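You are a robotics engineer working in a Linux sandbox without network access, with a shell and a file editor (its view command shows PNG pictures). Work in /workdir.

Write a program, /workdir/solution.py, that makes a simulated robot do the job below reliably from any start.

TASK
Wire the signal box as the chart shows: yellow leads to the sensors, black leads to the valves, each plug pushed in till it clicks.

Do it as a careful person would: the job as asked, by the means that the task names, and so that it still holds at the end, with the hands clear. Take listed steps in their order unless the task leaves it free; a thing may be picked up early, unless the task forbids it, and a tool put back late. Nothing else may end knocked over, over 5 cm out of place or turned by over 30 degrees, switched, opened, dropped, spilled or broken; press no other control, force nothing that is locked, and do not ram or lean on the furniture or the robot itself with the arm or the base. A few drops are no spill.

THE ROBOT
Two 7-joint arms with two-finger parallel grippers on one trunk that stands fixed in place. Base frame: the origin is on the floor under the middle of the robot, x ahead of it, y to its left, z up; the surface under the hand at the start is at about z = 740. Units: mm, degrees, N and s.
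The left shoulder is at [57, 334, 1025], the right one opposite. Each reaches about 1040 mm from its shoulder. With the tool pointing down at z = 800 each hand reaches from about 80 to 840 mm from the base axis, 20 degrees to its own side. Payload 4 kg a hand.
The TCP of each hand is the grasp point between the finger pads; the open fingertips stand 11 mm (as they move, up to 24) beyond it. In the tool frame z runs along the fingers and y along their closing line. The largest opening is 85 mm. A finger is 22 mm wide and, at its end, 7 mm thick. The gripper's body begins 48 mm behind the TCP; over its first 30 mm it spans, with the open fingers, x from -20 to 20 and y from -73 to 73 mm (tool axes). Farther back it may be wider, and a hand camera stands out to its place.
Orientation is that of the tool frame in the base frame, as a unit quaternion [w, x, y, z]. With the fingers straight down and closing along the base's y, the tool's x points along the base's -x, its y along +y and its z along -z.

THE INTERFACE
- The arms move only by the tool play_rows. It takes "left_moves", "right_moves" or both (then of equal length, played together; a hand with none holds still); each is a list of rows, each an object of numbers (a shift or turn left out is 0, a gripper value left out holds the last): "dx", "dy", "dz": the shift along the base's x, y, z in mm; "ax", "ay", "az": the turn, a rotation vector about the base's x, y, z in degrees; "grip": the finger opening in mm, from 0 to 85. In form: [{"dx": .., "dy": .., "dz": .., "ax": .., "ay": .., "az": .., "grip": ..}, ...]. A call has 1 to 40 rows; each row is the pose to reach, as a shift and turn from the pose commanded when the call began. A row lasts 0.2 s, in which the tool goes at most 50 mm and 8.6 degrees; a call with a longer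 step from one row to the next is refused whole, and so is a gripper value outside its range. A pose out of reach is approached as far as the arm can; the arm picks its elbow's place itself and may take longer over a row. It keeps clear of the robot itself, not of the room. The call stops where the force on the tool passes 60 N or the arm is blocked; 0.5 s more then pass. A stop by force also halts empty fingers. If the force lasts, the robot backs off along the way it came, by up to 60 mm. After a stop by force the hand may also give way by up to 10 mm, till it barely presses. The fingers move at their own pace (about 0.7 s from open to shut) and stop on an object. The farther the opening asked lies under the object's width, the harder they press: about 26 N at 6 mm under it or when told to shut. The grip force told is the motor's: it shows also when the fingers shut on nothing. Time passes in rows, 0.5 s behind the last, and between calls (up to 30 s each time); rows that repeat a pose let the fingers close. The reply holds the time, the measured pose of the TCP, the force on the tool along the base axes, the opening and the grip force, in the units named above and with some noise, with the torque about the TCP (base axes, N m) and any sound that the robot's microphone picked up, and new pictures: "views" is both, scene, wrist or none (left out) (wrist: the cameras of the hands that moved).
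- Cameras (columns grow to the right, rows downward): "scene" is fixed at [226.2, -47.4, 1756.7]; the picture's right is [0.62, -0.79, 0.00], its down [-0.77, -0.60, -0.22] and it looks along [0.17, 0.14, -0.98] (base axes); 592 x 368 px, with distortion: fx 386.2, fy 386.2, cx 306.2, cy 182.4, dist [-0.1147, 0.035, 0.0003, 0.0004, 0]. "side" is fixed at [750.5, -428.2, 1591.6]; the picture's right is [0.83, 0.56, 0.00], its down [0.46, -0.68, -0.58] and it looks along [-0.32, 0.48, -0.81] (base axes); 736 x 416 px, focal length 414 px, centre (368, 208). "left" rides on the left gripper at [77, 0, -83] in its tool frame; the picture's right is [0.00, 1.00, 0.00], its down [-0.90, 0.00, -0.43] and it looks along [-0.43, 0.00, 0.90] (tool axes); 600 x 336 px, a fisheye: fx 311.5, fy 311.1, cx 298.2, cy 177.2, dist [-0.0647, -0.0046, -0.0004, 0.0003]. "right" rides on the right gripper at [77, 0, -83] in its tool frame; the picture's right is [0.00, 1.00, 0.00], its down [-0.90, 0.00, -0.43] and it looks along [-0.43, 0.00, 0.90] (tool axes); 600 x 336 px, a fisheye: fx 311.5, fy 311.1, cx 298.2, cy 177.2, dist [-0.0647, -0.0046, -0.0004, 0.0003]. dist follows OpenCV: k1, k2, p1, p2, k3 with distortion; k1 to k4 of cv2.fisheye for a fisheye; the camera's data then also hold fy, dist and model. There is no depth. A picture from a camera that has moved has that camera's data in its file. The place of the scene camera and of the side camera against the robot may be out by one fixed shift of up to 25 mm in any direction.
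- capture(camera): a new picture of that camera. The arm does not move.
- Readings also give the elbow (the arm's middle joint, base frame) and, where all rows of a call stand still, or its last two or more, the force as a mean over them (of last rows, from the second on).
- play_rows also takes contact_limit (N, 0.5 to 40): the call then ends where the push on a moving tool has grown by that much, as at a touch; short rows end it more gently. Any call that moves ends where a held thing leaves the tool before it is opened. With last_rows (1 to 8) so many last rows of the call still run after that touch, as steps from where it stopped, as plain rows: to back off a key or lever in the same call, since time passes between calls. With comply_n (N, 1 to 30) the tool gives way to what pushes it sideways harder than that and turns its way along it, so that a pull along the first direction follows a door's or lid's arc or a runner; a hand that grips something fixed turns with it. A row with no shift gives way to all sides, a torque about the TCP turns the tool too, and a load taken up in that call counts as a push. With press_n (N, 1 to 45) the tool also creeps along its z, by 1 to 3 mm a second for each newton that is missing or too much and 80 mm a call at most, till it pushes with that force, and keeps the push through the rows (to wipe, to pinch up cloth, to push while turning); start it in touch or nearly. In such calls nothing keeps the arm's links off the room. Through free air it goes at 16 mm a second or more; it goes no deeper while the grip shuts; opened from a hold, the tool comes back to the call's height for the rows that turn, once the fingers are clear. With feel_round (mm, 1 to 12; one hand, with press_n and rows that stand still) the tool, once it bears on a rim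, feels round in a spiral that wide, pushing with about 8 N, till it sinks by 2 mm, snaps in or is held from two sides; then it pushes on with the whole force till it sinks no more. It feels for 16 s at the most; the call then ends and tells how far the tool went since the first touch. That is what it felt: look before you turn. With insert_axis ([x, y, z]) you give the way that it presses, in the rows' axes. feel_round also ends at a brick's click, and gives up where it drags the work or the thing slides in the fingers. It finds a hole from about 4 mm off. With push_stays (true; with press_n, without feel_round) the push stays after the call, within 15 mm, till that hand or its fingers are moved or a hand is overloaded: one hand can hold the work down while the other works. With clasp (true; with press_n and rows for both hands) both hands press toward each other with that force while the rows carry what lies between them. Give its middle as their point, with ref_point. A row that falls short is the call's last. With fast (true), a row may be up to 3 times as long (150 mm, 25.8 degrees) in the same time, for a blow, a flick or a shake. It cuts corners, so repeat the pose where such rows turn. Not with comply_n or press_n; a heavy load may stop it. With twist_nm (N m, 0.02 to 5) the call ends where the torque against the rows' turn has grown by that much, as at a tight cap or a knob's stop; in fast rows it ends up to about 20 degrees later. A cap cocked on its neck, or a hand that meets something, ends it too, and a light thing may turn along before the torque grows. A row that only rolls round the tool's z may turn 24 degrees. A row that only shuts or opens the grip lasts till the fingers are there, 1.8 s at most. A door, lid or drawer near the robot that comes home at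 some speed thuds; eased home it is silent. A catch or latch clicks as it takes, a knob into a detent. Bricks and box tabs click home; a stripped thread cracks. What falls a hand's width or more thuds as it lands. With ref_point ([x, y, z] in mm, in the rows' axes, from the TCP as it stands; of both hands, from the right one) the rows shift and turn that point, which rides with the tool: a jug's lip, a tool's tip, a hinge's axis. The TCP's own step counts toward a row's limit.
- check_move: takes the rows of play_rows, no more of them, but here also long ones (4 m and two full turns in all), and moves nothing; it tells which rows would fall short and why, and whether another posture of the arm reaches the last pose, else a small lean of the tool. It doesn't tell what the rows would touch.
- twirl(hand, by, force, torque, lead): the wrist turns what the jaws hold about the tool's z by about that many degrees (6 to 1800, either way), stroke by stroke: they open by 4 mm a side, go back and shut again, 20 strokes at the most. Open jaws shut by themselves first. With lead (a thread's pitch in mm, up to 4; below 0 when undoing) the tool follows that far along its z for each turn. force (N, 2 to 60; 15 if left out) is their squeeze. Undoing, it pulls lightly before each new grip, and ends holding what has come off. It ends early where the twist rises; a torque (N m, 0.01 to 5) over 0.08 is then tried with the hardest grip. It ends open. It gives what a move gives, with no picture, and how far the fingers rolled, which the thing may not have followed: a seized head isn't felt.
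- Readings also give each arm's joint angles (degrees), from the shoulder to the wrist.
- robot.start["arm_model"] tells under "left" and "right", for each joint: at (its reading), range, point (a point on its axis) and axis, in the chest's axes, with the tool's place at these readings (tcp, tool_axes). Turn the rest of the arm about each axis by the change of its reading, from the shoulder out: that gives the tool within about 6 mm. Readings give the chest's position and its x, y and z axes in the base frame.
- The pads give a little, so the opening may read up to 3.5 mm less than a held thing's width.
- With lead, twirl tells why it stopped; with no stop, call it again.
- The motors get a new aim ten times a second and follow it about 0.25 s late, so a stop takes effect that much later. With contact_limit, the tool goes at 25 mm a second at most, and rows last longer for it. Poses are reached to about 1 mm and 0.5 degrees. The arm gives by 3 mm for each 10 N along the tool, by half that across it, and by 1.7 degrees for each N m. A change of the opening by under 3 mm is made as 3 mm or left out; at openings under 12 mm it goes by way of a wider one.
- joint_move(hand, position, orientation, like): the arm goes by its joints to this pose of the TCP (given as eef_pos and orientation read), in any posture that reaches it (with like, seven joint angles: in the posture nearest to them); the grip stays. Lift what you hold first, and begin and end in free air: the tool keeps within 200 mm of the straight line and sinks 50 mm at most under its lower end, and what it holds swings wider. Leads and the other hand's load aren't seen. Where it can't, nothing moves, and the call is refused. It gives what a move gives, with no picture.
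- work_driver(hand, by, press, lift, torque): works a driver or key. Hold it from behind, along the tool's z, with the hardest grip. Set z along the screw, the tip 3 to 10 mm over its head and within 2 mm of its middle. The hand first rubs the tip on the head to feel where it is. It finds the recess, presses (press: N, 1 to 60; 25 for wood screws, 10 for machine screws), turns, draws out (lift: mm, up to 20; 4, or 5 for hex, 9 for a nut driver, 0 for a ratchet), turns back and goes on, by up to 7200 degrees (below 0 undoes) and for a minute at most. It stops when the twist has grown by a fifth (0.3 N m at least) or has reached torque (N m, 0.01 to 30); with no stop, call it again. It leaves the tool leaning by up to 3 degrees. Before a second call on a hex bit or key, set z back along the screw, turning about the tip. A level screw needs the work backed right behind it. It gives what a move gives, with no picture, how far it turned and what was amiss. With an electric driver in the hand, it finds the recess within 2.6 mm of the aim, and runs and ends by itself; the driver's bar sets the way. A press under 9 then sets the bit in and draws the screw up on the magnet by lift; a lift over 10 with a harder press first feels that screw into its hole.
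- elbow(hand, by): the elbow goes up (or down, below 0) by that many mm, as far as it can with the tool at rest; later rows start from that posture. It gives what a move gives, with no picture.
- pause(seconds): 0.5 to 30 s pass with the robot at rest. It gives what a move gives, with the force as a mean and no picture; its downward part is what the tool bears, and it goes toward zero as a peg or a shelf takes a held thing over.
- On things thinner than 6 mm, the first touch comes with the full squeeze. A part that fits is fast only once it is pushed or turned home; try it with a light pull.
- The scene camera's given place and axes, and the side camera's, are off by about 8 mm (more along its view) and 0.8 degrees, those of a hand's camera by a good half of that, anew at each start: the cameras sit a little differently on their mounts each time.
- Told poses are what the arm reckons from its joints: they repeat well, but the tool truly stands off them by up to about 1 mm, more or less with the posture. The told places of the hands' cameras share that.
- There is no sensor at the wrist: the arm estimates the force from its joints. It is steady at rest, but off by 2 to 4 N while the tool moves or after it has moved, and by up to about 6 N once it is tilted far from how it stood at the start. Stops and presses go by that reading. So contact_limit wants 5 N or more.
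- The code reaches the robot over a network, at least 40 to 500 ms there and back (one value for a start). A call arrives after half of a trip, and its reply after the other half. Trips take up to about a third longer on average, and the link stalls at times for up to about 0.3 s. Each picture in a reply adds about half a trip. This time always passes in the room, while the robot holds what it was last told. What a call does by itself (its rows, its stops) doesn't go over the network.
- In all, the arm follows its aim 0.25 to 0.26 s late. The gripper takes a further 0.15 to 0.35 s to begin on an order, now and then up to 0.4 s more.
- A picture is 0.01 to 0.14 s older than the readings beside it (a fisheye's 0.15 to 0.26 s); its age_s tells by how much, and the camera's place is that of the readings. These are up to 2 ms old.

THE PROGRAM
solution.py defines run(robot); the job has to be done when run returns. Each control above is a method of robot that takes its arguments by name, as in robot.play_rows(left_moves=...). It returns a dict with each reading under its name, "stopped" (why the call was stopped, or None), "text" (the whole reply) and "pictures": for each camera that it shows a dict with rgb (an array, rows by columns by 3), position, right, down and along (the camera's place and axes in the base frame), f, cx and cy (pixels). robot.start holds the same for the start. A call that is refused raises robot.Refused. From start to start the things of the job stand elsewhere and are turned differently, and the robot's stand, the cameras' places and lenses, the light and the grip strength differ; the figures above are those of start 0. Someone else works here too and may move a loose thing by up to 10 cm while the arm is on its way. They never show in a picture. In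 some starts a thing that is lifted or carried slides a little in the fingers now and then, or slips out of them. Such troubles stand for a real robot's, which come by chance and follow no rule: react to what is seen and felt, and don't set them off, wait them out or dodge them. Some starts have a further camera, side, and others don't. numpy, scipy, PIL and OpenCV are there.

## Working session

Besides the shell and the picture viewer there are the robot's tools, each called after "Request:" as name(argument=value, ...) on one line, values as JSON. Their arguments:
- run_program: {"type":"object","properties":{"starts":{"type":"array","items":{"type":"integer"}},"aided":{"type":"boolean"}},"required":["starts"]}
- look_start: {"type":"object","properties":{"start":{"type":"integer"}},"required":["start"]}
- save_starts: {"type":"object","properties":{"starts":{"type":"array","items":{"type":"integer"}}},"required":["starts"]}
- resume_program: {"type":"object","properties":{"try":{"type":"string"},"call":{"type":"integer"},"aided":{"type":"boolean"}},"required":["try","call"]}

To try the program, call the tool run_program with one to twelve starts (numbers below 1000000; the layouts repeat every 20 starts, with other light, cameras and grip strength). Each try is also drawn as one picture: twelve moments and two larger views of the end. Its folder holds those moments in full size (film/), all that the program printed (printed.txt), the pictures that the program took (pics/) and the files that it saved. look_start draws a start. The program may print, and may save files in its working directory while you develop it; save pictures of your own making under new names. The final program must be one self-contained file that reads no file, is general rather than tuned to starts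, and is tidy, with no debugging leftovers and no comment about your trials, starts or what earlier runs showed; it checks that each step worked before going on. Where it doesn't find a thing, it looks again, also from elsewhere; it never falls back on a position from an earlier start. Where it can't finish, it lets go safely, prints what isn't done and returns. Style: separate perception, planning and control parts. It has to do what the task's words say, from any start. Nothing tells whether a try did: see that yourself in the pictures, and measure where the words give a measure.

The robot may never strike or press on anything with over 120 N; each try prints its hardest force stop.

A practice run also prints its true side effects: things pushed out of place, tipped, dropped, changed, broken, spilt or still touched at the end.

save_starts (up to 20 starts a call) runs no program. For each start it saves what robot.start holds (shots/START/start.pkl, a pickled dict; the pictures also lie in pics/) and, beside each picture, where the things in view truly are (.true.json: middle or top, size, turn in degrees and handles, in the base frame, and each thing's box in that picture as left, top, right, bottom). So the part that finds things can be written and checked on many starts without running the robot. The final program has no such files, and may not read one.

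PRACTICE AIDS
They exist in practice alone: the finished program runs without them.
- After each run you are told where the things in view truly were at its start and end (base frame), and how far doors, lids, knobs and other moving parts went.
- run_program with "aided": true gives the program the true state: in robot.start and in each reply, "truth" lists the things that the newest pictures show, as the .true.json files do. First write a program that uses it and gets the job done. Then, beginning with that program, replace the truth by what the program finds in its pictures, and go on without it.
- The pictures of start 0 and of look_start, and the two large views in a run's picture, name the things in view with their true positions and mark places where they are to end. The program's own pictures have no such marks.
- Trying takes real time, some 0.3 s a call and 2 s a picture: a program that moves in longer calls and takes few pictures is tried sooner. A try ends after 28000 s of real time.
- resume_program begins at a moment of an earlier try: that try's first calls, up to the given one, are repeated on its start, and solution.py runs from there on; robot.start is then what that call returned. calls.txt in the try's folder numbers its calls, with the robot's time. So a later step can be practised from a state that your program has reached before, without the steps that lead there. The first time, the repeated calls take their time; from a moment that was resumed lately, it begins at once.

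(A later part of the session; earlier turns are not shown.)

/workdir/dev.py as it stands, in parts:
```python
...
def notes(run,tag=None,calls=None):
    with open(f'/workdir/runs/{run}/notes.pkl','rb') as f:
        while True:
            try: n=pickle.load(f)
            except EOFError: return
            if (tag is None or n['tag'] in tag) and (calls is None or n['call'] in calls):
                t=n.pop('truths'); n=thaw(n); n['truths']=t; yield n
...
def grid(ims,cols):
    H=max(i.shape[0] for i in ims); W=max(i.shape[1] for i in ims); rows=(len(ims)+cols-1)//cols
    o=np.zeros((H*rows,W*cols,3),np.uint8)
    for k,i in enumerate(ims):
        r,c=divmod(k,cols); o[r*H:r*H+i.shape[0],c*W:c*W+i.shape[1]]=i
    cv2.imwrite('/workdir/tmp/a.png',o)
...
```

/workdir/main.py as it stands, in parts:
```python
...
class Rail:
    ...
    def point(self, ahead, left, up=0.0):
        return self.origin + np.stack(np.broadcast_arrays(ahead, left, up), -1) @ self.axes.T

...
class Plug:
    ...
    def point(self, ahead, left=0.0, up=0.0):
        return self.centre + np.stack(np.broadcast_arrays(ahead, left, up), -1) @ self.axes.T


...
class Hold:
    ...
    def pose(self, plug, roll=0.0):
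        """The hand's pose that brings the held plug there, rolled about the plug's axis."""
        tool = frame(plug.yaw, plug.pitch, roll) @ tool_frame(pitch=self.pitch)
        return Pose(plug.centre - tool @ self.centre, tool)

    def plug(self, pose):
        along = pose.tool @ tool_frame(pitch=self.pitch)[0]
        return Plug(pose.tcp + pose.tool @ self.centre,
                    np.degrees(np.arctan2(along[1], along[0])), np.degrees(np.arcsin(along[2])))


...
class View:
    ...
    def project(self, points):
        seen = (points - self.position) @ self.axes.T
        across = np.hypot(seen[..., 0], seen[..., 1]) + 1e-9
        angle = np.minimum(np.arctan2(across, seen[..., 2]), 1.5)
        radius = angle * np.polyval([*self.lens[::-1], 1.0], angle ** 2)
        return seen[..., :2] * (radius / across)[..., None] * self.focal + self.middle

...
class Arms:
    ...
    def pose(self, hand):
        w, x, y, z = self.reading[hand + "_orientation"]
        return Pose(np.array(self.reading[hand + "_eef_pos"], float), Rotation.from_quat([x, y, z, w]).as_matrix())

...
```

View /workdir/tmp/a.png

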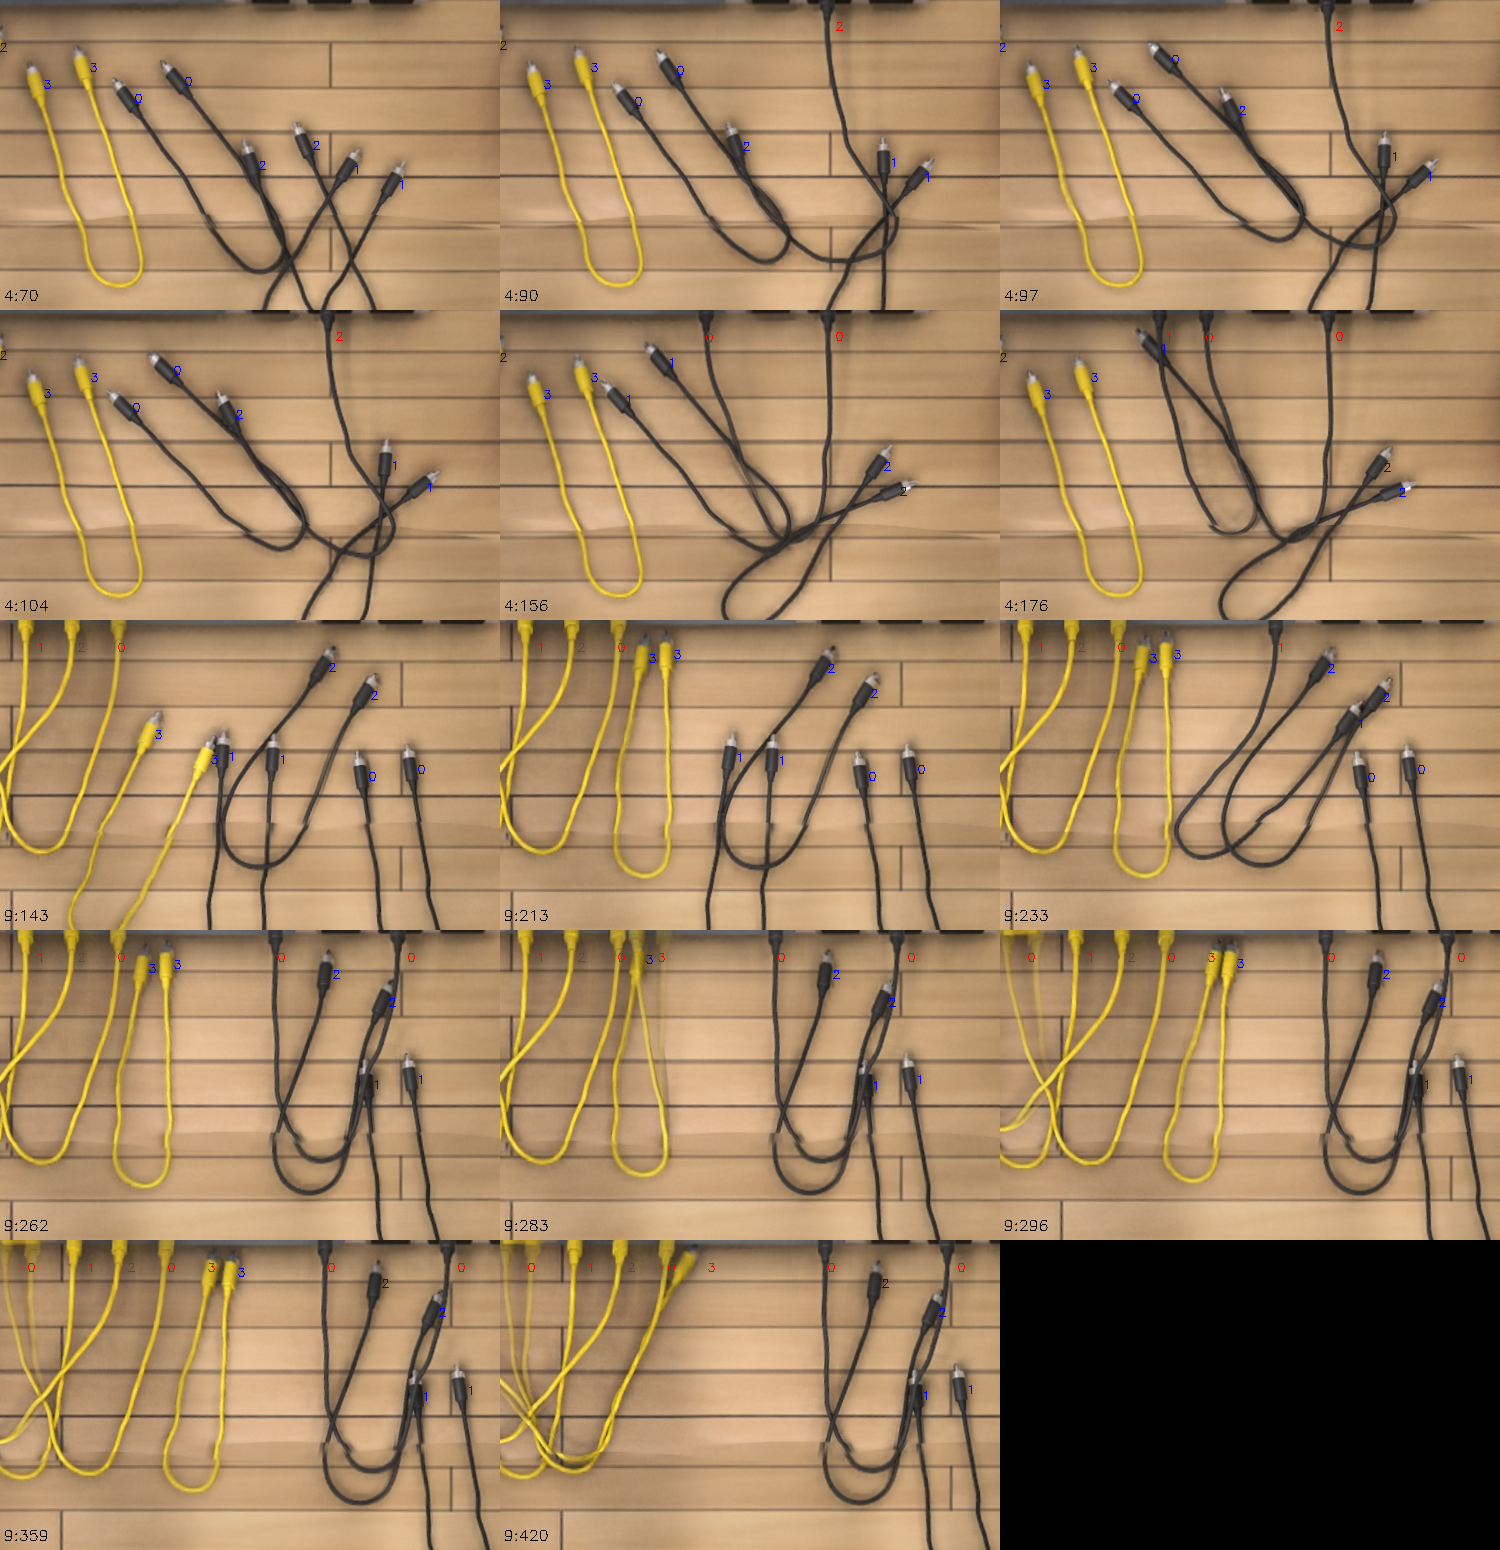

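```bash
cd /workdir && cat >> dev.py <<'E'
def crop(v,p,S=3.0,hw=45,hh=62,model=True,gamma=.7,more=()):
    c=v.project(p.centre).round().astype(int); x0,y0=c[0]-hw,c[1]-hh
    im=cv2.getRectSubPix(v.rgb,(2*hw+1,2*hh+1),(float(c[0]),float(c[1])))[...,::-1]
    im=cv2.resize(255*(im/255)**gamma,None,fx=S,fy=S,interpolation=cv2.INTER_CUBIC).clip(0,255).astype(np.uint8)
    for q,col in ([(p,(0,0,255))] if model else [])+list(more):
        t=np.linspace(0,2*np.pi,17)
        for s,r in((26.5,1.75),(17.5,6),(11.5,6.5),(-11.5,6.5),(-21.5,3)):
            for u in (v.project(q.point(s,r*np.cos(t),r*np.sin(t)))-[x0,y0]+.5)*S-.5: cv2.circle(im,tuple(u.round().astype(int)),1,col,-1)
    return im[::-1,::-1].copy()
E
cat > t6.py <<'E'
from dev import *
ims=[]
for run,cs in (('008_start4',[73,93,107,139]),('008_start9',[216,236]),('008_start0',[230,176])):
    for n in notes(run,['close'],cs):
        for v in n['views']: ims.append(crop(v,n['seen']))
for run,cs in (('008_start4',[34,78,112]),('008_start9',[221,241])):
    for n in notes(run,['before'],cs):
        v=n['views'][0]; ims.append(crop(v,n['hold'].plug(v.pose))); print(v.focal,v.position-v.pose.tcp,n['hold'])
grid(ims,7)
E
python t6.py
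```

```text
[311.5 311.1] [-86.08142325   4.14329148  76.32672548] Hold(centre=array([-1.2460737 ,  0.        , 19.91035756]), pitch=np.float64(5.499258755567038))
[311.5 311.1] [-88.01609648   5.3990038   74.28967122] Hold(centre=array([-0.73464633,  0.        , 20.27979225]), pitch=np.float64(2.932577743246837))
[311.5 311.1] [-8.73792258e+01 -3.13424391e-02  7.52381675e+01] Hold(centre=array([-0.89895283, -0.        , 20.75693927]), pitch=np.float64(2.580380501959622))
[311.5 311.1] [-70.29062359   2.53521418  83.21923584] Hold(centre=array([-0.70500252,  0.        , 21.65463823]), pitch=np.float64(-0.6740367713441004))
[311.5 311.1] [-63.29917862   2.75712439  88.64722522] Hold(centre=array([ 0.42578679,  0.        , 21.60546486]), pitch=np.float64(-5.173712859316648))
```

View /workdir/tmp/a.png

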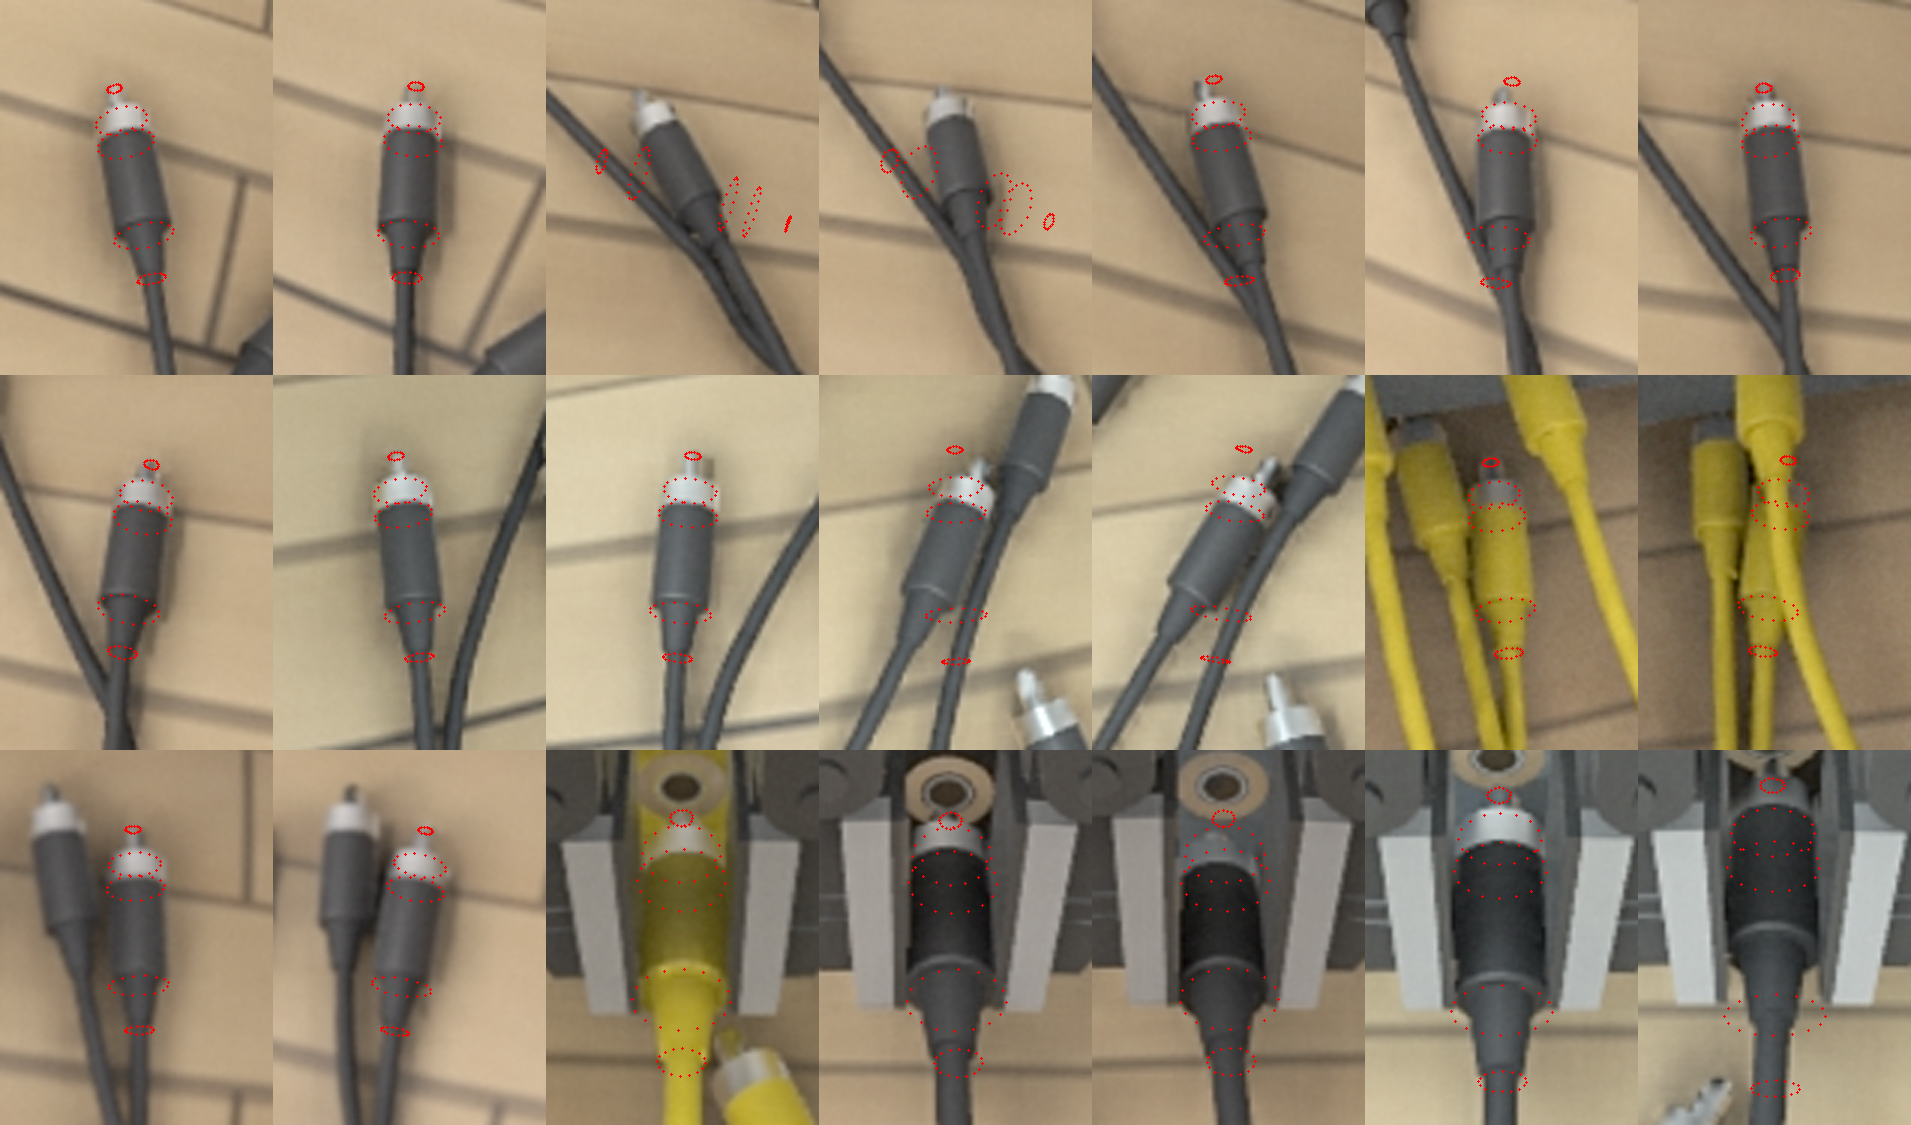

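```bash
cd /workdir; wc -l src/*; cat src/a_base.py src/b_view.py
```

```text
  160 src/a_base.py
  196 src/b_view.py
   89 src/c_chart.py
  213 src/d_leads.py
   97 src/e_plan.py
  253 src/f_ctrl.py
   36 src/z_dev.py
 1044 total
"""Wires the signal box as its chart shows.

The hand cameras find the rail of sensors, box and valves, are calibrated on
its sockets, and read the chart. Then, plug by plug: survey the bench, trace
which plugs share a lead, pick one up, and push it in till it clicks.

Lengths are in mm, angles in degrees, forces in N. The file has four parts:
the models of the things, perception, planning and control.
"""
import itertools
from dataclasses import dataclass, replace
from functools import cached_property, lru_cache

import cv2
import numpy as np
from scipy import ndimage, optimize
from scipy.spatial.transform import Rotation

# =============================================================================
# Models: the rail, the plugs and the gripper
# =============================================================================

HANDS = ("left", "right")
COLOURS = ("yellow", "black")
UP = np.array([0.0, 0.0, 1.0])

# Places of the sockets along the rail, to the left of the box's middle one.
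SOCKETS = np.array([330, 280, 230, 180, 120, 80, 40, 0, -40, -80, -120, -190, -250, -310.0])
DEVICES = {"yellow": (0, 1, 2, 3), "black": (11, 12, 13)}
PORTS = {"yellow": (4, 5, 6, 7), "black": (8, 9, 10)}
BENCH_Z = 740.0
SOCKET_HEIGHT = 42.0        # over the bench
RAIL_TOP = 24.5             # over the sockets

# A plug is measured along its axis from the middle of its barrel.
BARREL_RADIUS = 6.5
BARREL_END = 11.5
COLLAR_END = 17.5
PIN_END = 26.5
BOOT_END = -21.5
CABLE_RADIUS = 2.2
CABLE_LENGTH = 415.0


def unit(vector):
    return vector / np.linalg.norm(vector, axis=-1, keepdims=True)


def distances(first, second):
    """From each of the first points to each of the second, seen from above."""
    return np.linalg.norm(first[:, None, :2] - second[None, :, :2], axis=-1)


def wrap(angle):
    return (angle + 180.0) % 360.0 - 180.0


def frame(yaw=0.0, pitch=0.0, roll=0.0):
    """Axes (ahead, left, up) as columns; a positive pitch raises the first."""
    return Rotation.from_euler("ZYX", [yaw, -pitch, roll], degrees=True).as_matrix()


def tool_frame(yaw=0.0, pitch=0.0, roll=0.0):
    """Axes of a tool that points down, its camera behind it; pitch swings it ahead."""
    return frame(yaw, pitch, roll) @ np.diag([-1.0, 1.0, -1.0])


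def fingertip(opening):
    """How far the fingertips stand beyond the TCP."""
    return 24.3 - 13.3 * (opening / 85.0) ** 2.6


def finger_hulls(opening):
    """Corners of convex hulls round the fingers and their links, in tool axes."""
    tip, half = fingertip(opening), opening / 2
    pad = ((half, tip), (half + 7.5, tip), (half, tip - 38), (half + 15, tip - 20), (half + 15, tip - 38))
    links = ((half + 1, tip - 37), (half + 13, tip - 37), (half + 32, tip - 46),
             (half + 34, tip - 58), (12, -75), (42, -75))
    return [np.array([(x, side * y, z) for x in (-reach, reach) for y, z in outline])
            for side in (1, -1) for reach, outline in ((11, pad), (19, links))]


@dataclass
class Rail:
    """The row of sockets. Its own axes: ahead (into them), left, up from the middle one."""
    origin: np.ndarray
    yaw: float

    @cached_property
    def axes(self):
        return frame(self.yaw)

    @property
    def bench(self):
        return self.origin[2] - SOCKET_HEIGHT

    def point(self, ahead, left, up=0.0):
        return self.origin + np.stack(np.broadcast_arrays(ahead, left, up), -1) @ self.axes.T

    def local(self, points):
        return (points - self.origin) @ self.axes

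    def socket(self, index):
        return self.point(0.0, SOCKETS[index])

    def seated(self, index):
        """The plug as it sits in that socket."""
        return Plug(self.point(-COLLAR_END, SOCKETS[index]), self.yaw, socket=index)


@dataclass(eq=False)
class Plug:
    centre: np.ndarray
    yaw: float
    pitch: float = 0.0
    score: float = 1.0
    socket: int = None

    @cached_property
    def axes(self):
        return frame(self.yaw, self.pitch)

    def point(self, ahead, left=0.0, up=0.0):
        return self.centre + np.stack(np.broadcast_arrays(ahead, left, up), -1) @ self.axes.T


@dataclass
class Pose:
    """A hand's TCP and its tool axes (as columns)."""
    tcp: np.ndarray
    tool: np.ndarray

    def shifted(self, by):
        return Pose(self.tcp + by, self.tool)


@dataclass
class Hold:
    """How a plug sits in a hand: its centre in tool axes, and the tool's pitch against it."""
    centre: np.ndarray
    pitch: float

    def pose(self, plug, roll=0.0):
        """The hand's pose that brings the held plug there, rolled about the plug's axis."""
        tool = frame(plug.yaw, plug.pitch, roll) @ tool_frame(pitch=self.pitch)
        return Pose(plug.centre - tool @ self.centre, tool)

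    def plug(self, pose):
        along = pose.tool @ tool_frame(pitch=self.pitch)[0]
        return Plug(pose.tcp + pose.tool @ self.centre,
                    np.degrees(np.arctan2(along[1], along[0])), np.degrees(np.arcsin(along[2])))


@dataclass(frozen=True)
class Wire:
    """One row of the chart."""
    colour: str
    sockets: tuple


# =============================================================================
# Perception
# =============================================================================

class View:
    """A picture of a hand camera, with the hand's pose when it was taken.

    mount holds the camera's turn against its told axes (a rotation vector)
    and its place from the TCP, in those axes; rail is where that arm finds it.
    """

    def __init__(self, picture, pose, opening, mount, rail=None):
        self.rgb = picture["rgb"].astype(np.float32)
        self.focal = np.array([picture["f"], picture.get("fy", picture["f"])])
        self.middle = np.array([picture["cx"], picture["cy"]])
        self.lens = np.asarray(picture["dist"], float)
        self.told_axes = np.array([picture[key] for key in ("right", "down", "along")], float)
        self.pose, self.opening = pose, opening
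        self.place(mount, rail)

    def place(self, mount, rail):
        self.rail = rail
        self.axes = Rotation.from_rotvec(mount[:3]).as_matrix() @ self.told_axes
        self.position = self.pose.tcp + mount[3:] @ self.told_axes

    def project(self, points):
        seen = (points - self.position) @ self.axes.T
        across = np.hypot(seen[..., 0], seen[..., 1]) + 1e-9
        angle = np.minimum(np.arctan2(across, seen[..., 2]), 1.5)
        radius = angle * np.polyval([*self.lens[::-1], 1.0], angle ** 2)
        return seen[..., :2] * (radius / across)[..., None] * self.focal + self.middle

    def shadow(self, point, height):
        """The point at that height which this one hides."""
        return point + (point - self.position) * (height - point[2]) / (point[2] - self.position[2])

    def sample(self, layer, points):
        """Values of a layer of this picture at points in the room (two or more axes of them)."""
        pixels = self.project(points).astype(np.float32)
        values = cv2.remap(layer, pixels.reshape(-1, pixels.shape[-2], 2), None, cv2.INTER_LINEAR)
        return values.reshape(pixels.shape[:-1] + layer.shape[2:])

    @cached_property
    def clear(self):
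        """1 where the picture shows the room, 0 on the fingers and round the rim."""
        rows, columns = np.indices(self.rgb.shape[:2])
        inside = np.hypot(columns - self.middle[0], rows - self.middle[1]) < 0.92 * self.focal[0]
        inside[:2] = inside[-2:] = inside[:, :2] = inside[:, -2:] = False
        mask = inside.astype(np.uint8)
        for hull in finger_hulls(self.opening):
            pixels = self.project(self.pose.tcp + hull @ self.pose.tool.T).round().astype(np.int32)
            cv2.fillConvexPoly(mask, cv2.convexHull(pixels), 0)
        return cv2.erode(mask, np.ones((3, 3), np.uint8)).astype(np.float32)

    @cached_property
    def sharp(self):
        """Like clear, but fading out toward the fingers and the picture's blurred rim."""
        rows, columns = np.indices(self.rgb.shape[:2])
        radius = np.hypot(columns - self.middle[0], rows - self.middle[1]) / self.focal[0]
        margin = cv2.distanceTransform(self.clear.astype(np.uint8), cv2.DIST_L2, 3)
        return (np.clip(margin / 12, 0, 1) ** 2 * np.exp(-(radius / 0.6) ** 4)).astype(np.float32)

    @cached_property
    def balanced(self):
        """The picture with the bench's own colour scaled to 1."""
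        bench = self.rail.point(*np.meshgrid(np.arange(-300, -10, 5.0), np.arange(-400, 400, 5.0)), -SOCKET_HEIGHT)
        seen = self.sample(self.clear, bench) > 0.99
        weight = np.linalg.norm(bench[seen] - self.position, axis=1) ** -3
        colours = self.sample(self.rgb, bench)[seen]
        order = colours.argsort(0)
        middle = (weight[order].cumsum(0) < weight.sum() / 2).sum(0)
        return self.rgb / colours[order[middle, range(3)], range(3)]

    @cached_property
    def tints(self):
        """How far each pixel looks like a yellow lead, a black lead or bare metal (0 to 1)."""
        red, green, blue = np.moveaxis(self.balanced, -1, 0)
        yellow = ((green - blue) - 0.8 * (red - green)) / (red + green + 0.1)
        size = int(14 * self.focal[0] / (self.position[2] - self.rail.bench)) * 2 + 1
        ground = cv2.morphologyEx(cv2.blur(red, (3, 3)), cv2.MORPH_CLOSE, np.ones((size, size), np.uint8))
        black = 1 - red / np.clip(ground, 0.55, 1.05)
        return {"yellow": np.clip((yellow - 0.03) / 0.3, 0, 1),
                "black": np.clip((black - 0.25) / 0.43, 0, 1),
                "metal": np.clip((blue - red - 0.15) / 0.3, 0, 1) * np.clip((blue - 0.55) / 0.35, 0, 1)}


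def locate_rail(views):
    """Finds the rail roughly by the pattern of its top; gives it and the match (up to 1)."""
    def features(image):
        red, green, blue = np.log(np.moveaxis(image, -1, 0) + 12)
        return np.dstack([(red + green + blue) / 3, 2 * (green - blue), 2 * (red - green)])

    cell, deepest, leftmost = 2.0, 66.0, 356.0
    ahead, left = np.meshgrid(np.arange(deepest, 0, -cell), np.arange(leftmost, -336, -cell), indexing="ij")
    pattern = np.zeros(ahead.shape + (3,), np.float32)
    pattern[(abs(left) < 141) & (ahead < 64)] = (90, 100, 112)
    for index, place in enumerate(SOCKETS):
        off = abs(left - place)
        if index in DEVICES["yellow"]:
            pattern[(off < 20) & (ahead < 32)] = (190, 165, 40)
        if index in DEVICES["black"]:
            pattern[(off < 20) & (ahead < 30)] = (30, 30, 30)
        label = (170, 150, 45) if index in PORTS["yellow"] else (180, 178, 172)
        pattern[(off < 18.5) & (ahead > 7) & (ahead < 24)] = label
    known = (pattern[..., 0] > 0).astype(np.float32)

    height = BENCH_Z + SOCKET_HEIGHT
    x, y = np.meshgrid(np.arange(950, 400, -cell), np.arange(640, -640, -cell), indexing="ij")
    best, match = None, -1.0
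    for yaw in np.arange(-15, 15.1, 1.5):
        plane = np.dstack([x, y, np.full_like(x, height + RAIL_TOP)]) @ frame(yaw).T
        nearest = np.argmin([abs(plane[..., 1] - view.position[1]) for view in views], 0)
        top = np.choose(nearest[..., None], [view.sample(view.rgb, plane) for view in views])
        scores = cv2.matchTemplate(features(top), features(pattern), cv2.TM_CCOEFF_NORMED, mask=known)
        scores[~(abs(scores) <= 1)] = -1
        at = np.unravel_index(scores.argmax(), scores.shape)
        if scores[at] > match:
            best = Rail(frame(yaw) @ [x[at] - deepest, y[at] - leftmost, height], yaw)
            match = scores[at]
    return best, match


def find_socket(view, index, search):
    """Where an empty socket is seen on the rail's face, within search of its place, or None."""
    cell, radii = 0.5, (-1.0, 3.0, 4.0, 7.5, 10.2)      # hole, steel rim, brass ring, housing
    span = np.arange(-10.5, 10.51, cell)
    distance = np.hypot(*np.meshgrid(span, span))
    zones = [np.clip((distance - inner) / cell + 0.5, 0, 1) * np.clip((outer - distance) / cell + 0.5, 0, 1)
             for inner, outer in zip(radii, radii[1:])]
    margin = len(span) // 2

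    def mean(image, zone):
        return cv2.filter2D(image, -1, zone / zone.sum())[margin:-margin, margin:-margin]

    steps = np.arange(-10.5 - search, 10.51 + search, cell)
    left, up = np.meshgrid(steps, steps)
    face = np.sqrt(view.sample(view.rgb, view.rail.point(0.0, SOCKETS[index] + left, up)))
    whole = sum(zones)
    overall = mean(face, whole)
    means = [mean(face, zone) for zone in zones]
    variance = mean((face ** 2).sum(-1), whole) - (overall ** 2).sum(-1)
    explained = sum(zone.sum() * ((m - overall) ** 2).sum(-1) for zone, m in zip(zones, means))
    fit = explained / whole.sum() / (variance + 0.02) * (means[2].sum(-1) > means[0].sum(-1) + 1)
    row, column = np.unravel_index(fit.argmax(), fit.shape)
    if fit[row, column] < 0.55 or not (0 < row < len(fit) - 1 and 0 < column < len(fit) - 1):
        return None

    def summit(at, before, peak, after):
        return (at + 0.5 * (before - after) / (before - 2 * peak + after - 1e-9)) * cell - search

    return view.rail.point(0.0, SOCKETS[index] + summit(column, *fit[row, column - 1:column + 2]),
                           summit(row, *fit[row - 1:row + 2, column]))


def sockets_in_sight(view):
    places = view.rail.point(0.0, SOCKETS)
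    rays = (places - view.position) @ view.rail.axes
    distance = np.linalg.norm(rays, axis=1)
    unhidden = view.sample(view.clear, places[None])[0] > 0.99
    return np.flatnonzero(unhidden & (distance < 330) & (rays[:, 0] > 0.4 * distance))


def calibrate(views, rail, mount):
    """Fits a camera's mount and the rail's place to the sockets seen in its views.

    Gives the rail, the mount and the number of sightings that agree with them.
    """
    def apply(values):
        fitted = Rail(values[:3], values[3])
        for view in views:
            view.place(values[4:], fitted)
        return fitted

    def errors(values):
        fitted = apply(values)
        misses = [view.project(fitted.point(0.0, SOCKETS[indices])) - pixels
                  for view, indices, pixels in sightings]
        doubt = (values[4:] - mount) / np.repeat([0.03, 15.0], 3)
        return np.concatenate([miss.ravel() for miss in misses] + [doubt])

    values = np.array([*rail.origin, rail.yaw, *mount])
    for search in (14, 5, 2):
        apply(values)
        sightings = []
        for view in views:
            found = {index: find_socket(view, index, search) for index in sockets_in_sight(view)}
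            found = {index: place for index, place in found.items() if place is not None}
            if found:
                sightings.append((view, list(found), view.project(np.array(list(found.values())))))
        if len(sightings) < 3:
            return rail, mount, 0
        values = optimize.least_squares(errors, values, loss="soft_l1", f_scale=0.7, x_scale="jac").x
    misses = np.linalg.norm(errors(values)[:-6].reshape(-1, 2), axis=1)
    return apply(values), values[4:], int((misses < 1.2).sum())
```

```bash
cd /workdir; cat src/c_chart.py src/d_leads.py
```

```text
def ink(channel, shape):
    """How dark the strokes narrower than shape are against their paper (0 to 1), and that paper."""
    paper = cv2.morphologyEx(channel, cv2.MORPH_CLOSE, np.ones(shape, np.uint8))
    return 1 - (channel + 1) / (paper + 1), paper


def chart_rows(view):
    """Each row of the chart as (colour of its line, writing at its left, writing at its right)."""
    up, left = np.meshgrid(np.arange(340, -20, -1.0), np.arange(420, -420, -1.0), indexing="ij")
    board = view.rail.point(110 + 0.25 * up, left, up - SOCKET_HEIGHT)
    sheet = view.sample(view.rgb, board)
    strokes, paper = ink(sheet[..., 2], (13, 1))
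    bars = (strokes > 0.45) & (paper > 0.6 * np.percentile(paper, 90)) & (view.sample(view.clear, board) > 0.5)
    bars = cv2.morphologyEx(bars.astype(np.uint8), cv2.MORPH_OPEN, np.ones((2, 21), np.uint8))
    labels, count = ndimage.label(bars)
    lines = []
    for label in range(1, count + 1):
        rows, columns = np.nonzero(labels == label)
        ends = np.array([columns.min(), columns.max()])
        if 80 < np.ptp(ends) < 200 and len(rows) > 2.5 * np.ptp(ends):
            red, _, blue = sheet[rows, columns].mean(0)
            bright = red > 0.6 * paper[rows, columns].mean() and red > 1.5 * blue
            lines.append((np.c_[ends, np.polyval(np.polyfit(columns, rows, 1), ends)],
                          "yellow" if bright else "black"))
    if lines:
        usual = np.median([ends[:, 0] for ends, _ in lines], 0)
        lines = [line for line in lines if abs(line[0][:, 0] - usual).max() < 25]
    if len(lines) < 4:
        return []
    lines.sort(key=lambda line: line[0][0, 1])
    pitch, begin, end, width = 44, 220, 410, 540
    upright = np.array([[(begin, pitch * (row + 0.5)), (end, pitch * (row + 0.5))] for row in range(len(lines))])
    warp, _ = cv2.findHomography(np.vstack([ends for ends, _ in lines]), np.vstack(upright))
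    writing, _ = ink(cv2.warpPerspective(sheet[..., 0], warp, (width, pitch * len(lines))), (15, 15))
    return [(colour, strip[:, :begin], strip[:, end:])
            for (_, colour), strip in zip(lines, np.split(writing, len(lines)))]


def socket_name(views, index):
    """The writing on a socket's label, from the view that faces it best; None if it is hidden."""
    ahead, left = np.meshgrid(np.arange(28, 2, -0.3), np.arange(22, -22, -0.3), indexing="ij")
    label = (abs(left) < 17.5) & (abs(ahead - 15) < 8.5)
    best, name = 0.0, None
    for view in views:
        top = view.rail.point(ahead, SOCKETS[index] + left, RAIL_TOP)
        ray = view.position - top.mean((0, 1))
        quality = ray[2] / np.linalg.norm(ray) ** 3
        if quality > best and view.sample(view.clear, top)[label].min() > 0.5:
            writing = ink(view.sample(view.rgb, top)[..., 0], (15, 15))[0] * label
            rows, columns = np.nonzero(label & (writing >= 0.55 * writing.max()))
            best, name = quality, writing[rows.min() - 2:rows.max() + 3, columns.min() - 2:columns.max() + 3]
    return name


def likeness(word, strip):
    """The best match of a word, at any size, within a strip; its last sign counts as much again."""
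    best = 0.0
    for height, stretch in itertools.product(range(14, 33), (0.84, 0.92, 1.0, 1.08, 1.17)):
        width = round(word.shape[1] * height / word.shape[0] * stretch)
        if height < width < strip.shape[1]:
            scaled = cv2.resize(word, (width, height), interpolation=cv2.INTER_AREA)
            last = width - round(0.8 * height)
            whole = cv2.matchTemplate(strip, scaled, cv2.TM_CCOEFF_NORMED)
            end = cv2.matchTemplate(strip[:, last:], scaled[:, last:], cv2.TM_CCOEFF_NORMED)
            at = np.unravel_index(whole.argmax(), whole.shape)
            best = max(best, whole[at] + cv2.dilate(end, np.ones((1, 3), np.uint8))[at])
    return best


def read_chart(chart_view, label_views):
    """The wires that the chart asks for, and by how much that reading beats the next best."""
    rows = chart_rows(chart_view)
    names = [socket_name(label_views, index) for index in range(len(SOCKETS))]
    wires, margin = [], np.inf
    for colour in COLOURS:
        own = [row for row in rows if row[0] == colour]
        if len(own) != len(DEVICES[colour]) or any(name is None for name in names):
            return [], 0.0
        columns = []
        for side, sockets in ((1, DEVICES[colour]), (2, PORTS[colour])):
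            table = [{index: likeness(names[index], row[side]) for index in sockets} for row in own]
            ranked = sorted((sum(entry[index] for entry, index in zip(table, order)), order)
                            for order in itertools.permutations(sockets))
            columns.append(ranked[-1][1])
            margin = min(margin, ranked[-1][0] - ranked[-2][0])
        wires += [Wire(colour, tuple(sorted(pair))) for pair in zip(*columns)]
    return wires, margin


class BenchMap:
    """The bench from above, a cell to the mm, as one colour of lead shows on it."""
    DEPTH, HALF_WIDTH = 420, 520

    def __init__(self, views, colour, height, favourite=None):
        self.rail, self.up = views[0].rail, height - SOCKET_HEIGHT
        rows, columns = np.indices((self.DEPTH, 2 * self.HALF_WIDTH))
        total, weights = 0.0, 1e-12
        for view in views:
            plane = view.rail.point(-rows, self.HALF_WIDTH - columns, self.up)
            rays = view.position - plane
            quality = (200 * rays[..., 2] / (rays ** 2).sum(-1)) ** 8 * (1e3 if view is favourite else 1)
            weight = quality * view.sample(view.sharp, plane)
            total = total + weight * view.sample(view.tints[colour], plane)
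            weights = weights + weight
        self.tint = (total / weights).astype(np.float32)
        self.tint[:3] = 0
        self.seen = weights > 2e-12

    def cell(self, points):
        local = self.rail.local(points)
        return np.stack([-local[..., 0], self.HALF_WIDTH - local[..., 1]], -1)

    def heading(self, start, end):
        """The direction from one point to another among the cells, in radians."""
        return np.arctan2(*(self.cell(end) - self.cell(start))[::-1])

    def point(self, row, column):
        return self.rail.point(-row, self.HALF_WIDTH - column, self.up)


def plug_patterns(yaw):
    """Weights that answer to a plug of that heading on a bench map: on its colour, and on metal."""
    rows, columns = np.mgrid[-36:37, -36:37]
    ahead, left, _ = np.moveaxis(np.dstack([-rows, -columns, 0 * rows]) @ frame(yaw), -1, 0)

    def zone(rear, front, inner, outer):
        inside = (np.clip(np.minimum(ahead - rear, front - ahead) + 0.5, 0, 1)
                  * np.clip(np.minimum(abs(left) - inner, outer - abs(left)) + 0.5, 0, 1))
        return (inside / inside.sum()).astype(np.float32)

    return (0.3 * zone(-10, 10, -1, 3) + 0.6 * zone(-10, 10, 3, 6) + 0.35 * zone(-22, -12, -1, 2.5)
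            + 0.1 * zone(-33, -22, -1, 2) - 0.4 * zone(-11, 14, 8.5, 12) - 0.25 * zone(-28, -15, 6, 9)
            - 0.25 * zone(14, 20, -1, 6) - 0.35 * zone(20, 30, -1, 6),
            0.5 * zone(13, 19, -1, 4) - 0.5 * zone(5, 25, 11, 15))


def find_plugs(views, colour):
    """The plugs of that colour that lie on the bench, the plainest first."""
    bench = BenchMap(views, colour, BARREL_RADIUS)
    layers = bench.tint, BenchMap(views, "metal", BARREL_RADIUS).tint
    best = np.zeros_like(bench.tint)
    heading = np.zeros_like(best)
    for yaw in range(-180, 180, 10):
        answer = sum(cv2.filter2D(layer, -1, pattern, borderType=cv2.BORDER_CONSTANT)
                     for layer, pattern in zip(layers, plug_patterns(yaw)))
        heading[answer > best] = yaw
        best = np.maximum(best, answer)
    peaks = np.argwhere((best == ndimage.maximum_filter(best, 9)) & (best > 0.75))
    plugs = []
    for row, column in sorted(peaks, key=lambda peak: -best[tuple(peak)]):
        plug = Plug(bench.point(row, column), heading[row, column] + bench.rail.yaw, score=best[row, column])
        spine = plug.point(np.arange(-15, 16, 3))
        if all(distances(spine, other.point(np.arange(-15, 16, 3))).min() > 8 for other in plugs):
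            plugs.append(plug)
    return plugs


def trace_lead(bench, start, heading, tails):
    """Follows a cable from a cell of the map for its whole length.

    tails holds (cell, heading into the plug, length of cable) for the plugs that it may end in.
    Gives for each the cost of the best smooth path to it, and that path.
    """
    step, kept = 5.0, 4000
    miss = np.where(bench.seen, 1 - np.clip(cv2.GaussianBlur(bench.tint, (0, 0), 1.1) / 0.6, 0, 1), 0.4)
    turns = np.radians([-28, -18, -10, -4, 0, 4, 10, 18, 28])
    bend = 1.2 * np.abs(turns) + 3 * turns ** 2
    places, angles, costs = np.array([start]), np.array([heading]), np.zeros(1)
    history, ends = [], [(np.inf, 0, 0)] * len(tails)
    for count in range(1, int((max(length for _, _, length in tails) + 50) / step)):
        parents = np.repeat(np.arange(len(costs)), len(turns))
        angles = (angles[:, None] + turns).ravel()
        stride = step * np.c_[np.cos(angles), np.sin(angles)]
        places = places[parents] + stride
        costs = (costs[:, None] + bend).ravel()
        for probe in (places, places - stride / 2):
            costs += 0.5 * ndimage.map_coordinates(miss, probe.T, order=1, cval=1.0)
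        order = np.argsort(costs)
        state = (places[order] / 1.5).round() @ [1e6, 1e3] + (np.degrees(angles[order]) % 360 / 8).round()
        order = order[np.sort(np.unique(state, return_index=True)[1])[:kept]]
        places, angles, costs = places[order], angles[order], costs[order]
        history.append((places, parents[order]))
        for index, (cell, into, length) in enumerate(tails):
            slack = abs(count * step - length)
            if slack <= 50:
                total = (costs + 0.3 * np.linalg.norm(places - cell, axis=1) + 4 * (1 - np.cos(angles - into))
                         + 0.2 * max(slack - 6, 0))
                ends[index] = min(ends[index], (total.min(), count, total.argmin()))
    results = []
    for cost, count, node in ends:
        path = []
        for places, parents in reversed(history[:count]):
            path.append(places[node])
            node = parents[node]
        results.append((cost, np.array(path[::-1])))
    return results


def cable_costs(views, colour, plugs):
    """For each two of these plugs, how poorly a cable is seen to join them (about 8 if it is)."""
    costs = np.zeros((len(plugs), len(plugs)))
    common = BenchMap(views, colour, CABLE_RADIUS)
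    for index, plug in enumerate(plugs):
        bench, boot, centre = common, plug.point(BOOT_END), plug.centre
        if plug.socket is not None:
            # Its cable starts in the air, so one camera alone has to say where that is seen.
            view = min(views, key=lambda view: np.linalg.norm(view.position - plug.point(-170)))
            bench = BenchMap(views, colour, CABLE_RADIUS, favourite=view)
            boot, centre = (view.shadow(point, view.rail.bench + CABLE_RADIUS) for point in (boot, centre))
        length = CABLE_LENGTH + (boot - plug.point(BOOT_END)) @ plug.axes[:, 0] - 6 * (plug.socket is not None)
        tails = [(bench.cell(other.point(BOOT_END)), bench.heading(other.point(BOOT_END), other.centre), length)
                 for other in plugs]
        costs[index] = [cost for cost, _ in trace_lead(bench, bench.cell(boot), bench.heading(centre, boot), tails)]
    seated = np.array([plug.socket is not None for plug in plugs], bool)
    costs[:, seated] = np.inf
    return np.minimum(np.minimum(costs, costs.T), 25.0)


def match_leads(views, colour, leads):
    """Finds the unfinished leads again: each is a pair of plugs, or of None if it was never seen.

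    A plug that is not found now keeps its last place, with a score of 0.
    """
    seated = [plug for lead in leads for plug in lead if plug and plug.socket is not None]
    plugs = seated + find_plugs(views, colour)[:2 * len(leads) - len(seated) + 2]
    cables = cable_costs(views, colour, plugs)

    def change(old, index):
        if old and old.socket is not None:
            return 0.0 if index is not None and plugs[index] is old else np.inf
        if index is None:
            return 16.0
        new = plugs[index]
        if new.socket is not None:
            return np.inf
        moved = np.linalg.norm((new.centre - old.centre)[:2]) if old else 0.0
        return 20 * max(1.25 - new.score, 0) + 3 * min(moved / 10, 1) + 4 * min(moved / 80, 1)

    def link(lead, first, second):
        if first is None or second is None:
            return 25.0
        if any(lead):
            return cables[first, second]
        gap = np.linalg.norm(plugs[first].centre - plugs[second].centre)
        turn = abs(wrap(plugs[first].yaw - plugs[second].yaw))
        return cables[first, second] + min(abs(gap - 50) / 10 + turn / 20, 4)     # a bundle's ends lie side by side

    @lru_cache(None)
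    def cheapest(done, taken):
        if done == len(leads):
            return 0.0, ()
        lead, best = leads[done], (np.inf, ())
        free = [index for index in range(len(plugs)) if index not in taken]
        for pair in itertools.permutations(free + [None, None], 2):
            cost = link(lead, *pair) + sum(map(change, lead, pair))
            if cost < best[0]:
                rest, pairs = cheapest(done + 1, taken | frozenset(pair) - {None})
                if cost + rest < best[0]:
                    best = cost + rest, (pair,) + pairs
        return best

    return [tuple(plugs[index] if index is not None else old and replace(old, score=0.0)
                  for old, index in zip(lead, pair))
            for lead, pair in zip(leads, cheapest(0, frozenset())[1])]


def outline_probes(plug, view, gap):
    """Pairs of points just inside and outside the coloured part of a plug, as that camera sees it."""
    along = plug.axes[:, 0]
    sight = unit(plug.centre - view.position)
    across = unit(np.cross(along, sight))
    near = np.cross(along, across)
    rear = -np.sign(sight @ along)
    edge = []       # along, across, toward the camera; then the way out: along, across
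    for side in (1, -1):
        edge += [(s, side * BARREL_RADIUS, 0, 0, side) for s in np.linspace(-9.5, 9.5, 8)]
        edge += [(s, side * r, 0, 0, side) for s, r in ((-16, 3.8), (-18, 3.5), (-20, 3.2))]
        edge += [(BARREL_END, side * t, np.sqrt(40 - t * t), 1, 0) for t in (0.6, 1.8, 3.0, 4.2)]
        edge += [(-BARREL_END, side * 5.6, rear * 3.3, -0.8, side * 0.6)]
    edge = np.array(edge)
    middle = plug.centre + edge[:, :3] @ np.array([along, across, near])
    out = gap * edge[:, 3:] @ np.array([along, across])
    return middle - out, middle + out


def fit_plug(views, colour, guess):
    """Fits a lying plug's place and direction to close views of it; its score tells how well (up to 1)."""
    def shifted(values):
        return Plug(guess.point(*values[:3]), guess.yaw + 3 * values[3], guess.pitch + 3 * values[4])

    def contrast(plug, gap):
        return np.mean([np.subtract(*view.sample(view.tints[colour], np.array(outline_probes(plug, view, gap))))
                        for view in views])

    values = np.zeros(5)
    for gap in (2.5, 1.0):
        values = optimize.minimize(lambda v: 0.001 * (v[2] ** 2 + v[4] ** 2) - contrast(shifted(v), gap), values,
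                                   method="Nelder-Mead",
                                   options={"initial_simplex": values + gap * np.eye(6, 5), "xatol": 0.05}).x
    return replace(shifted(values), score=contrast(shifted(values), 1.5))
```

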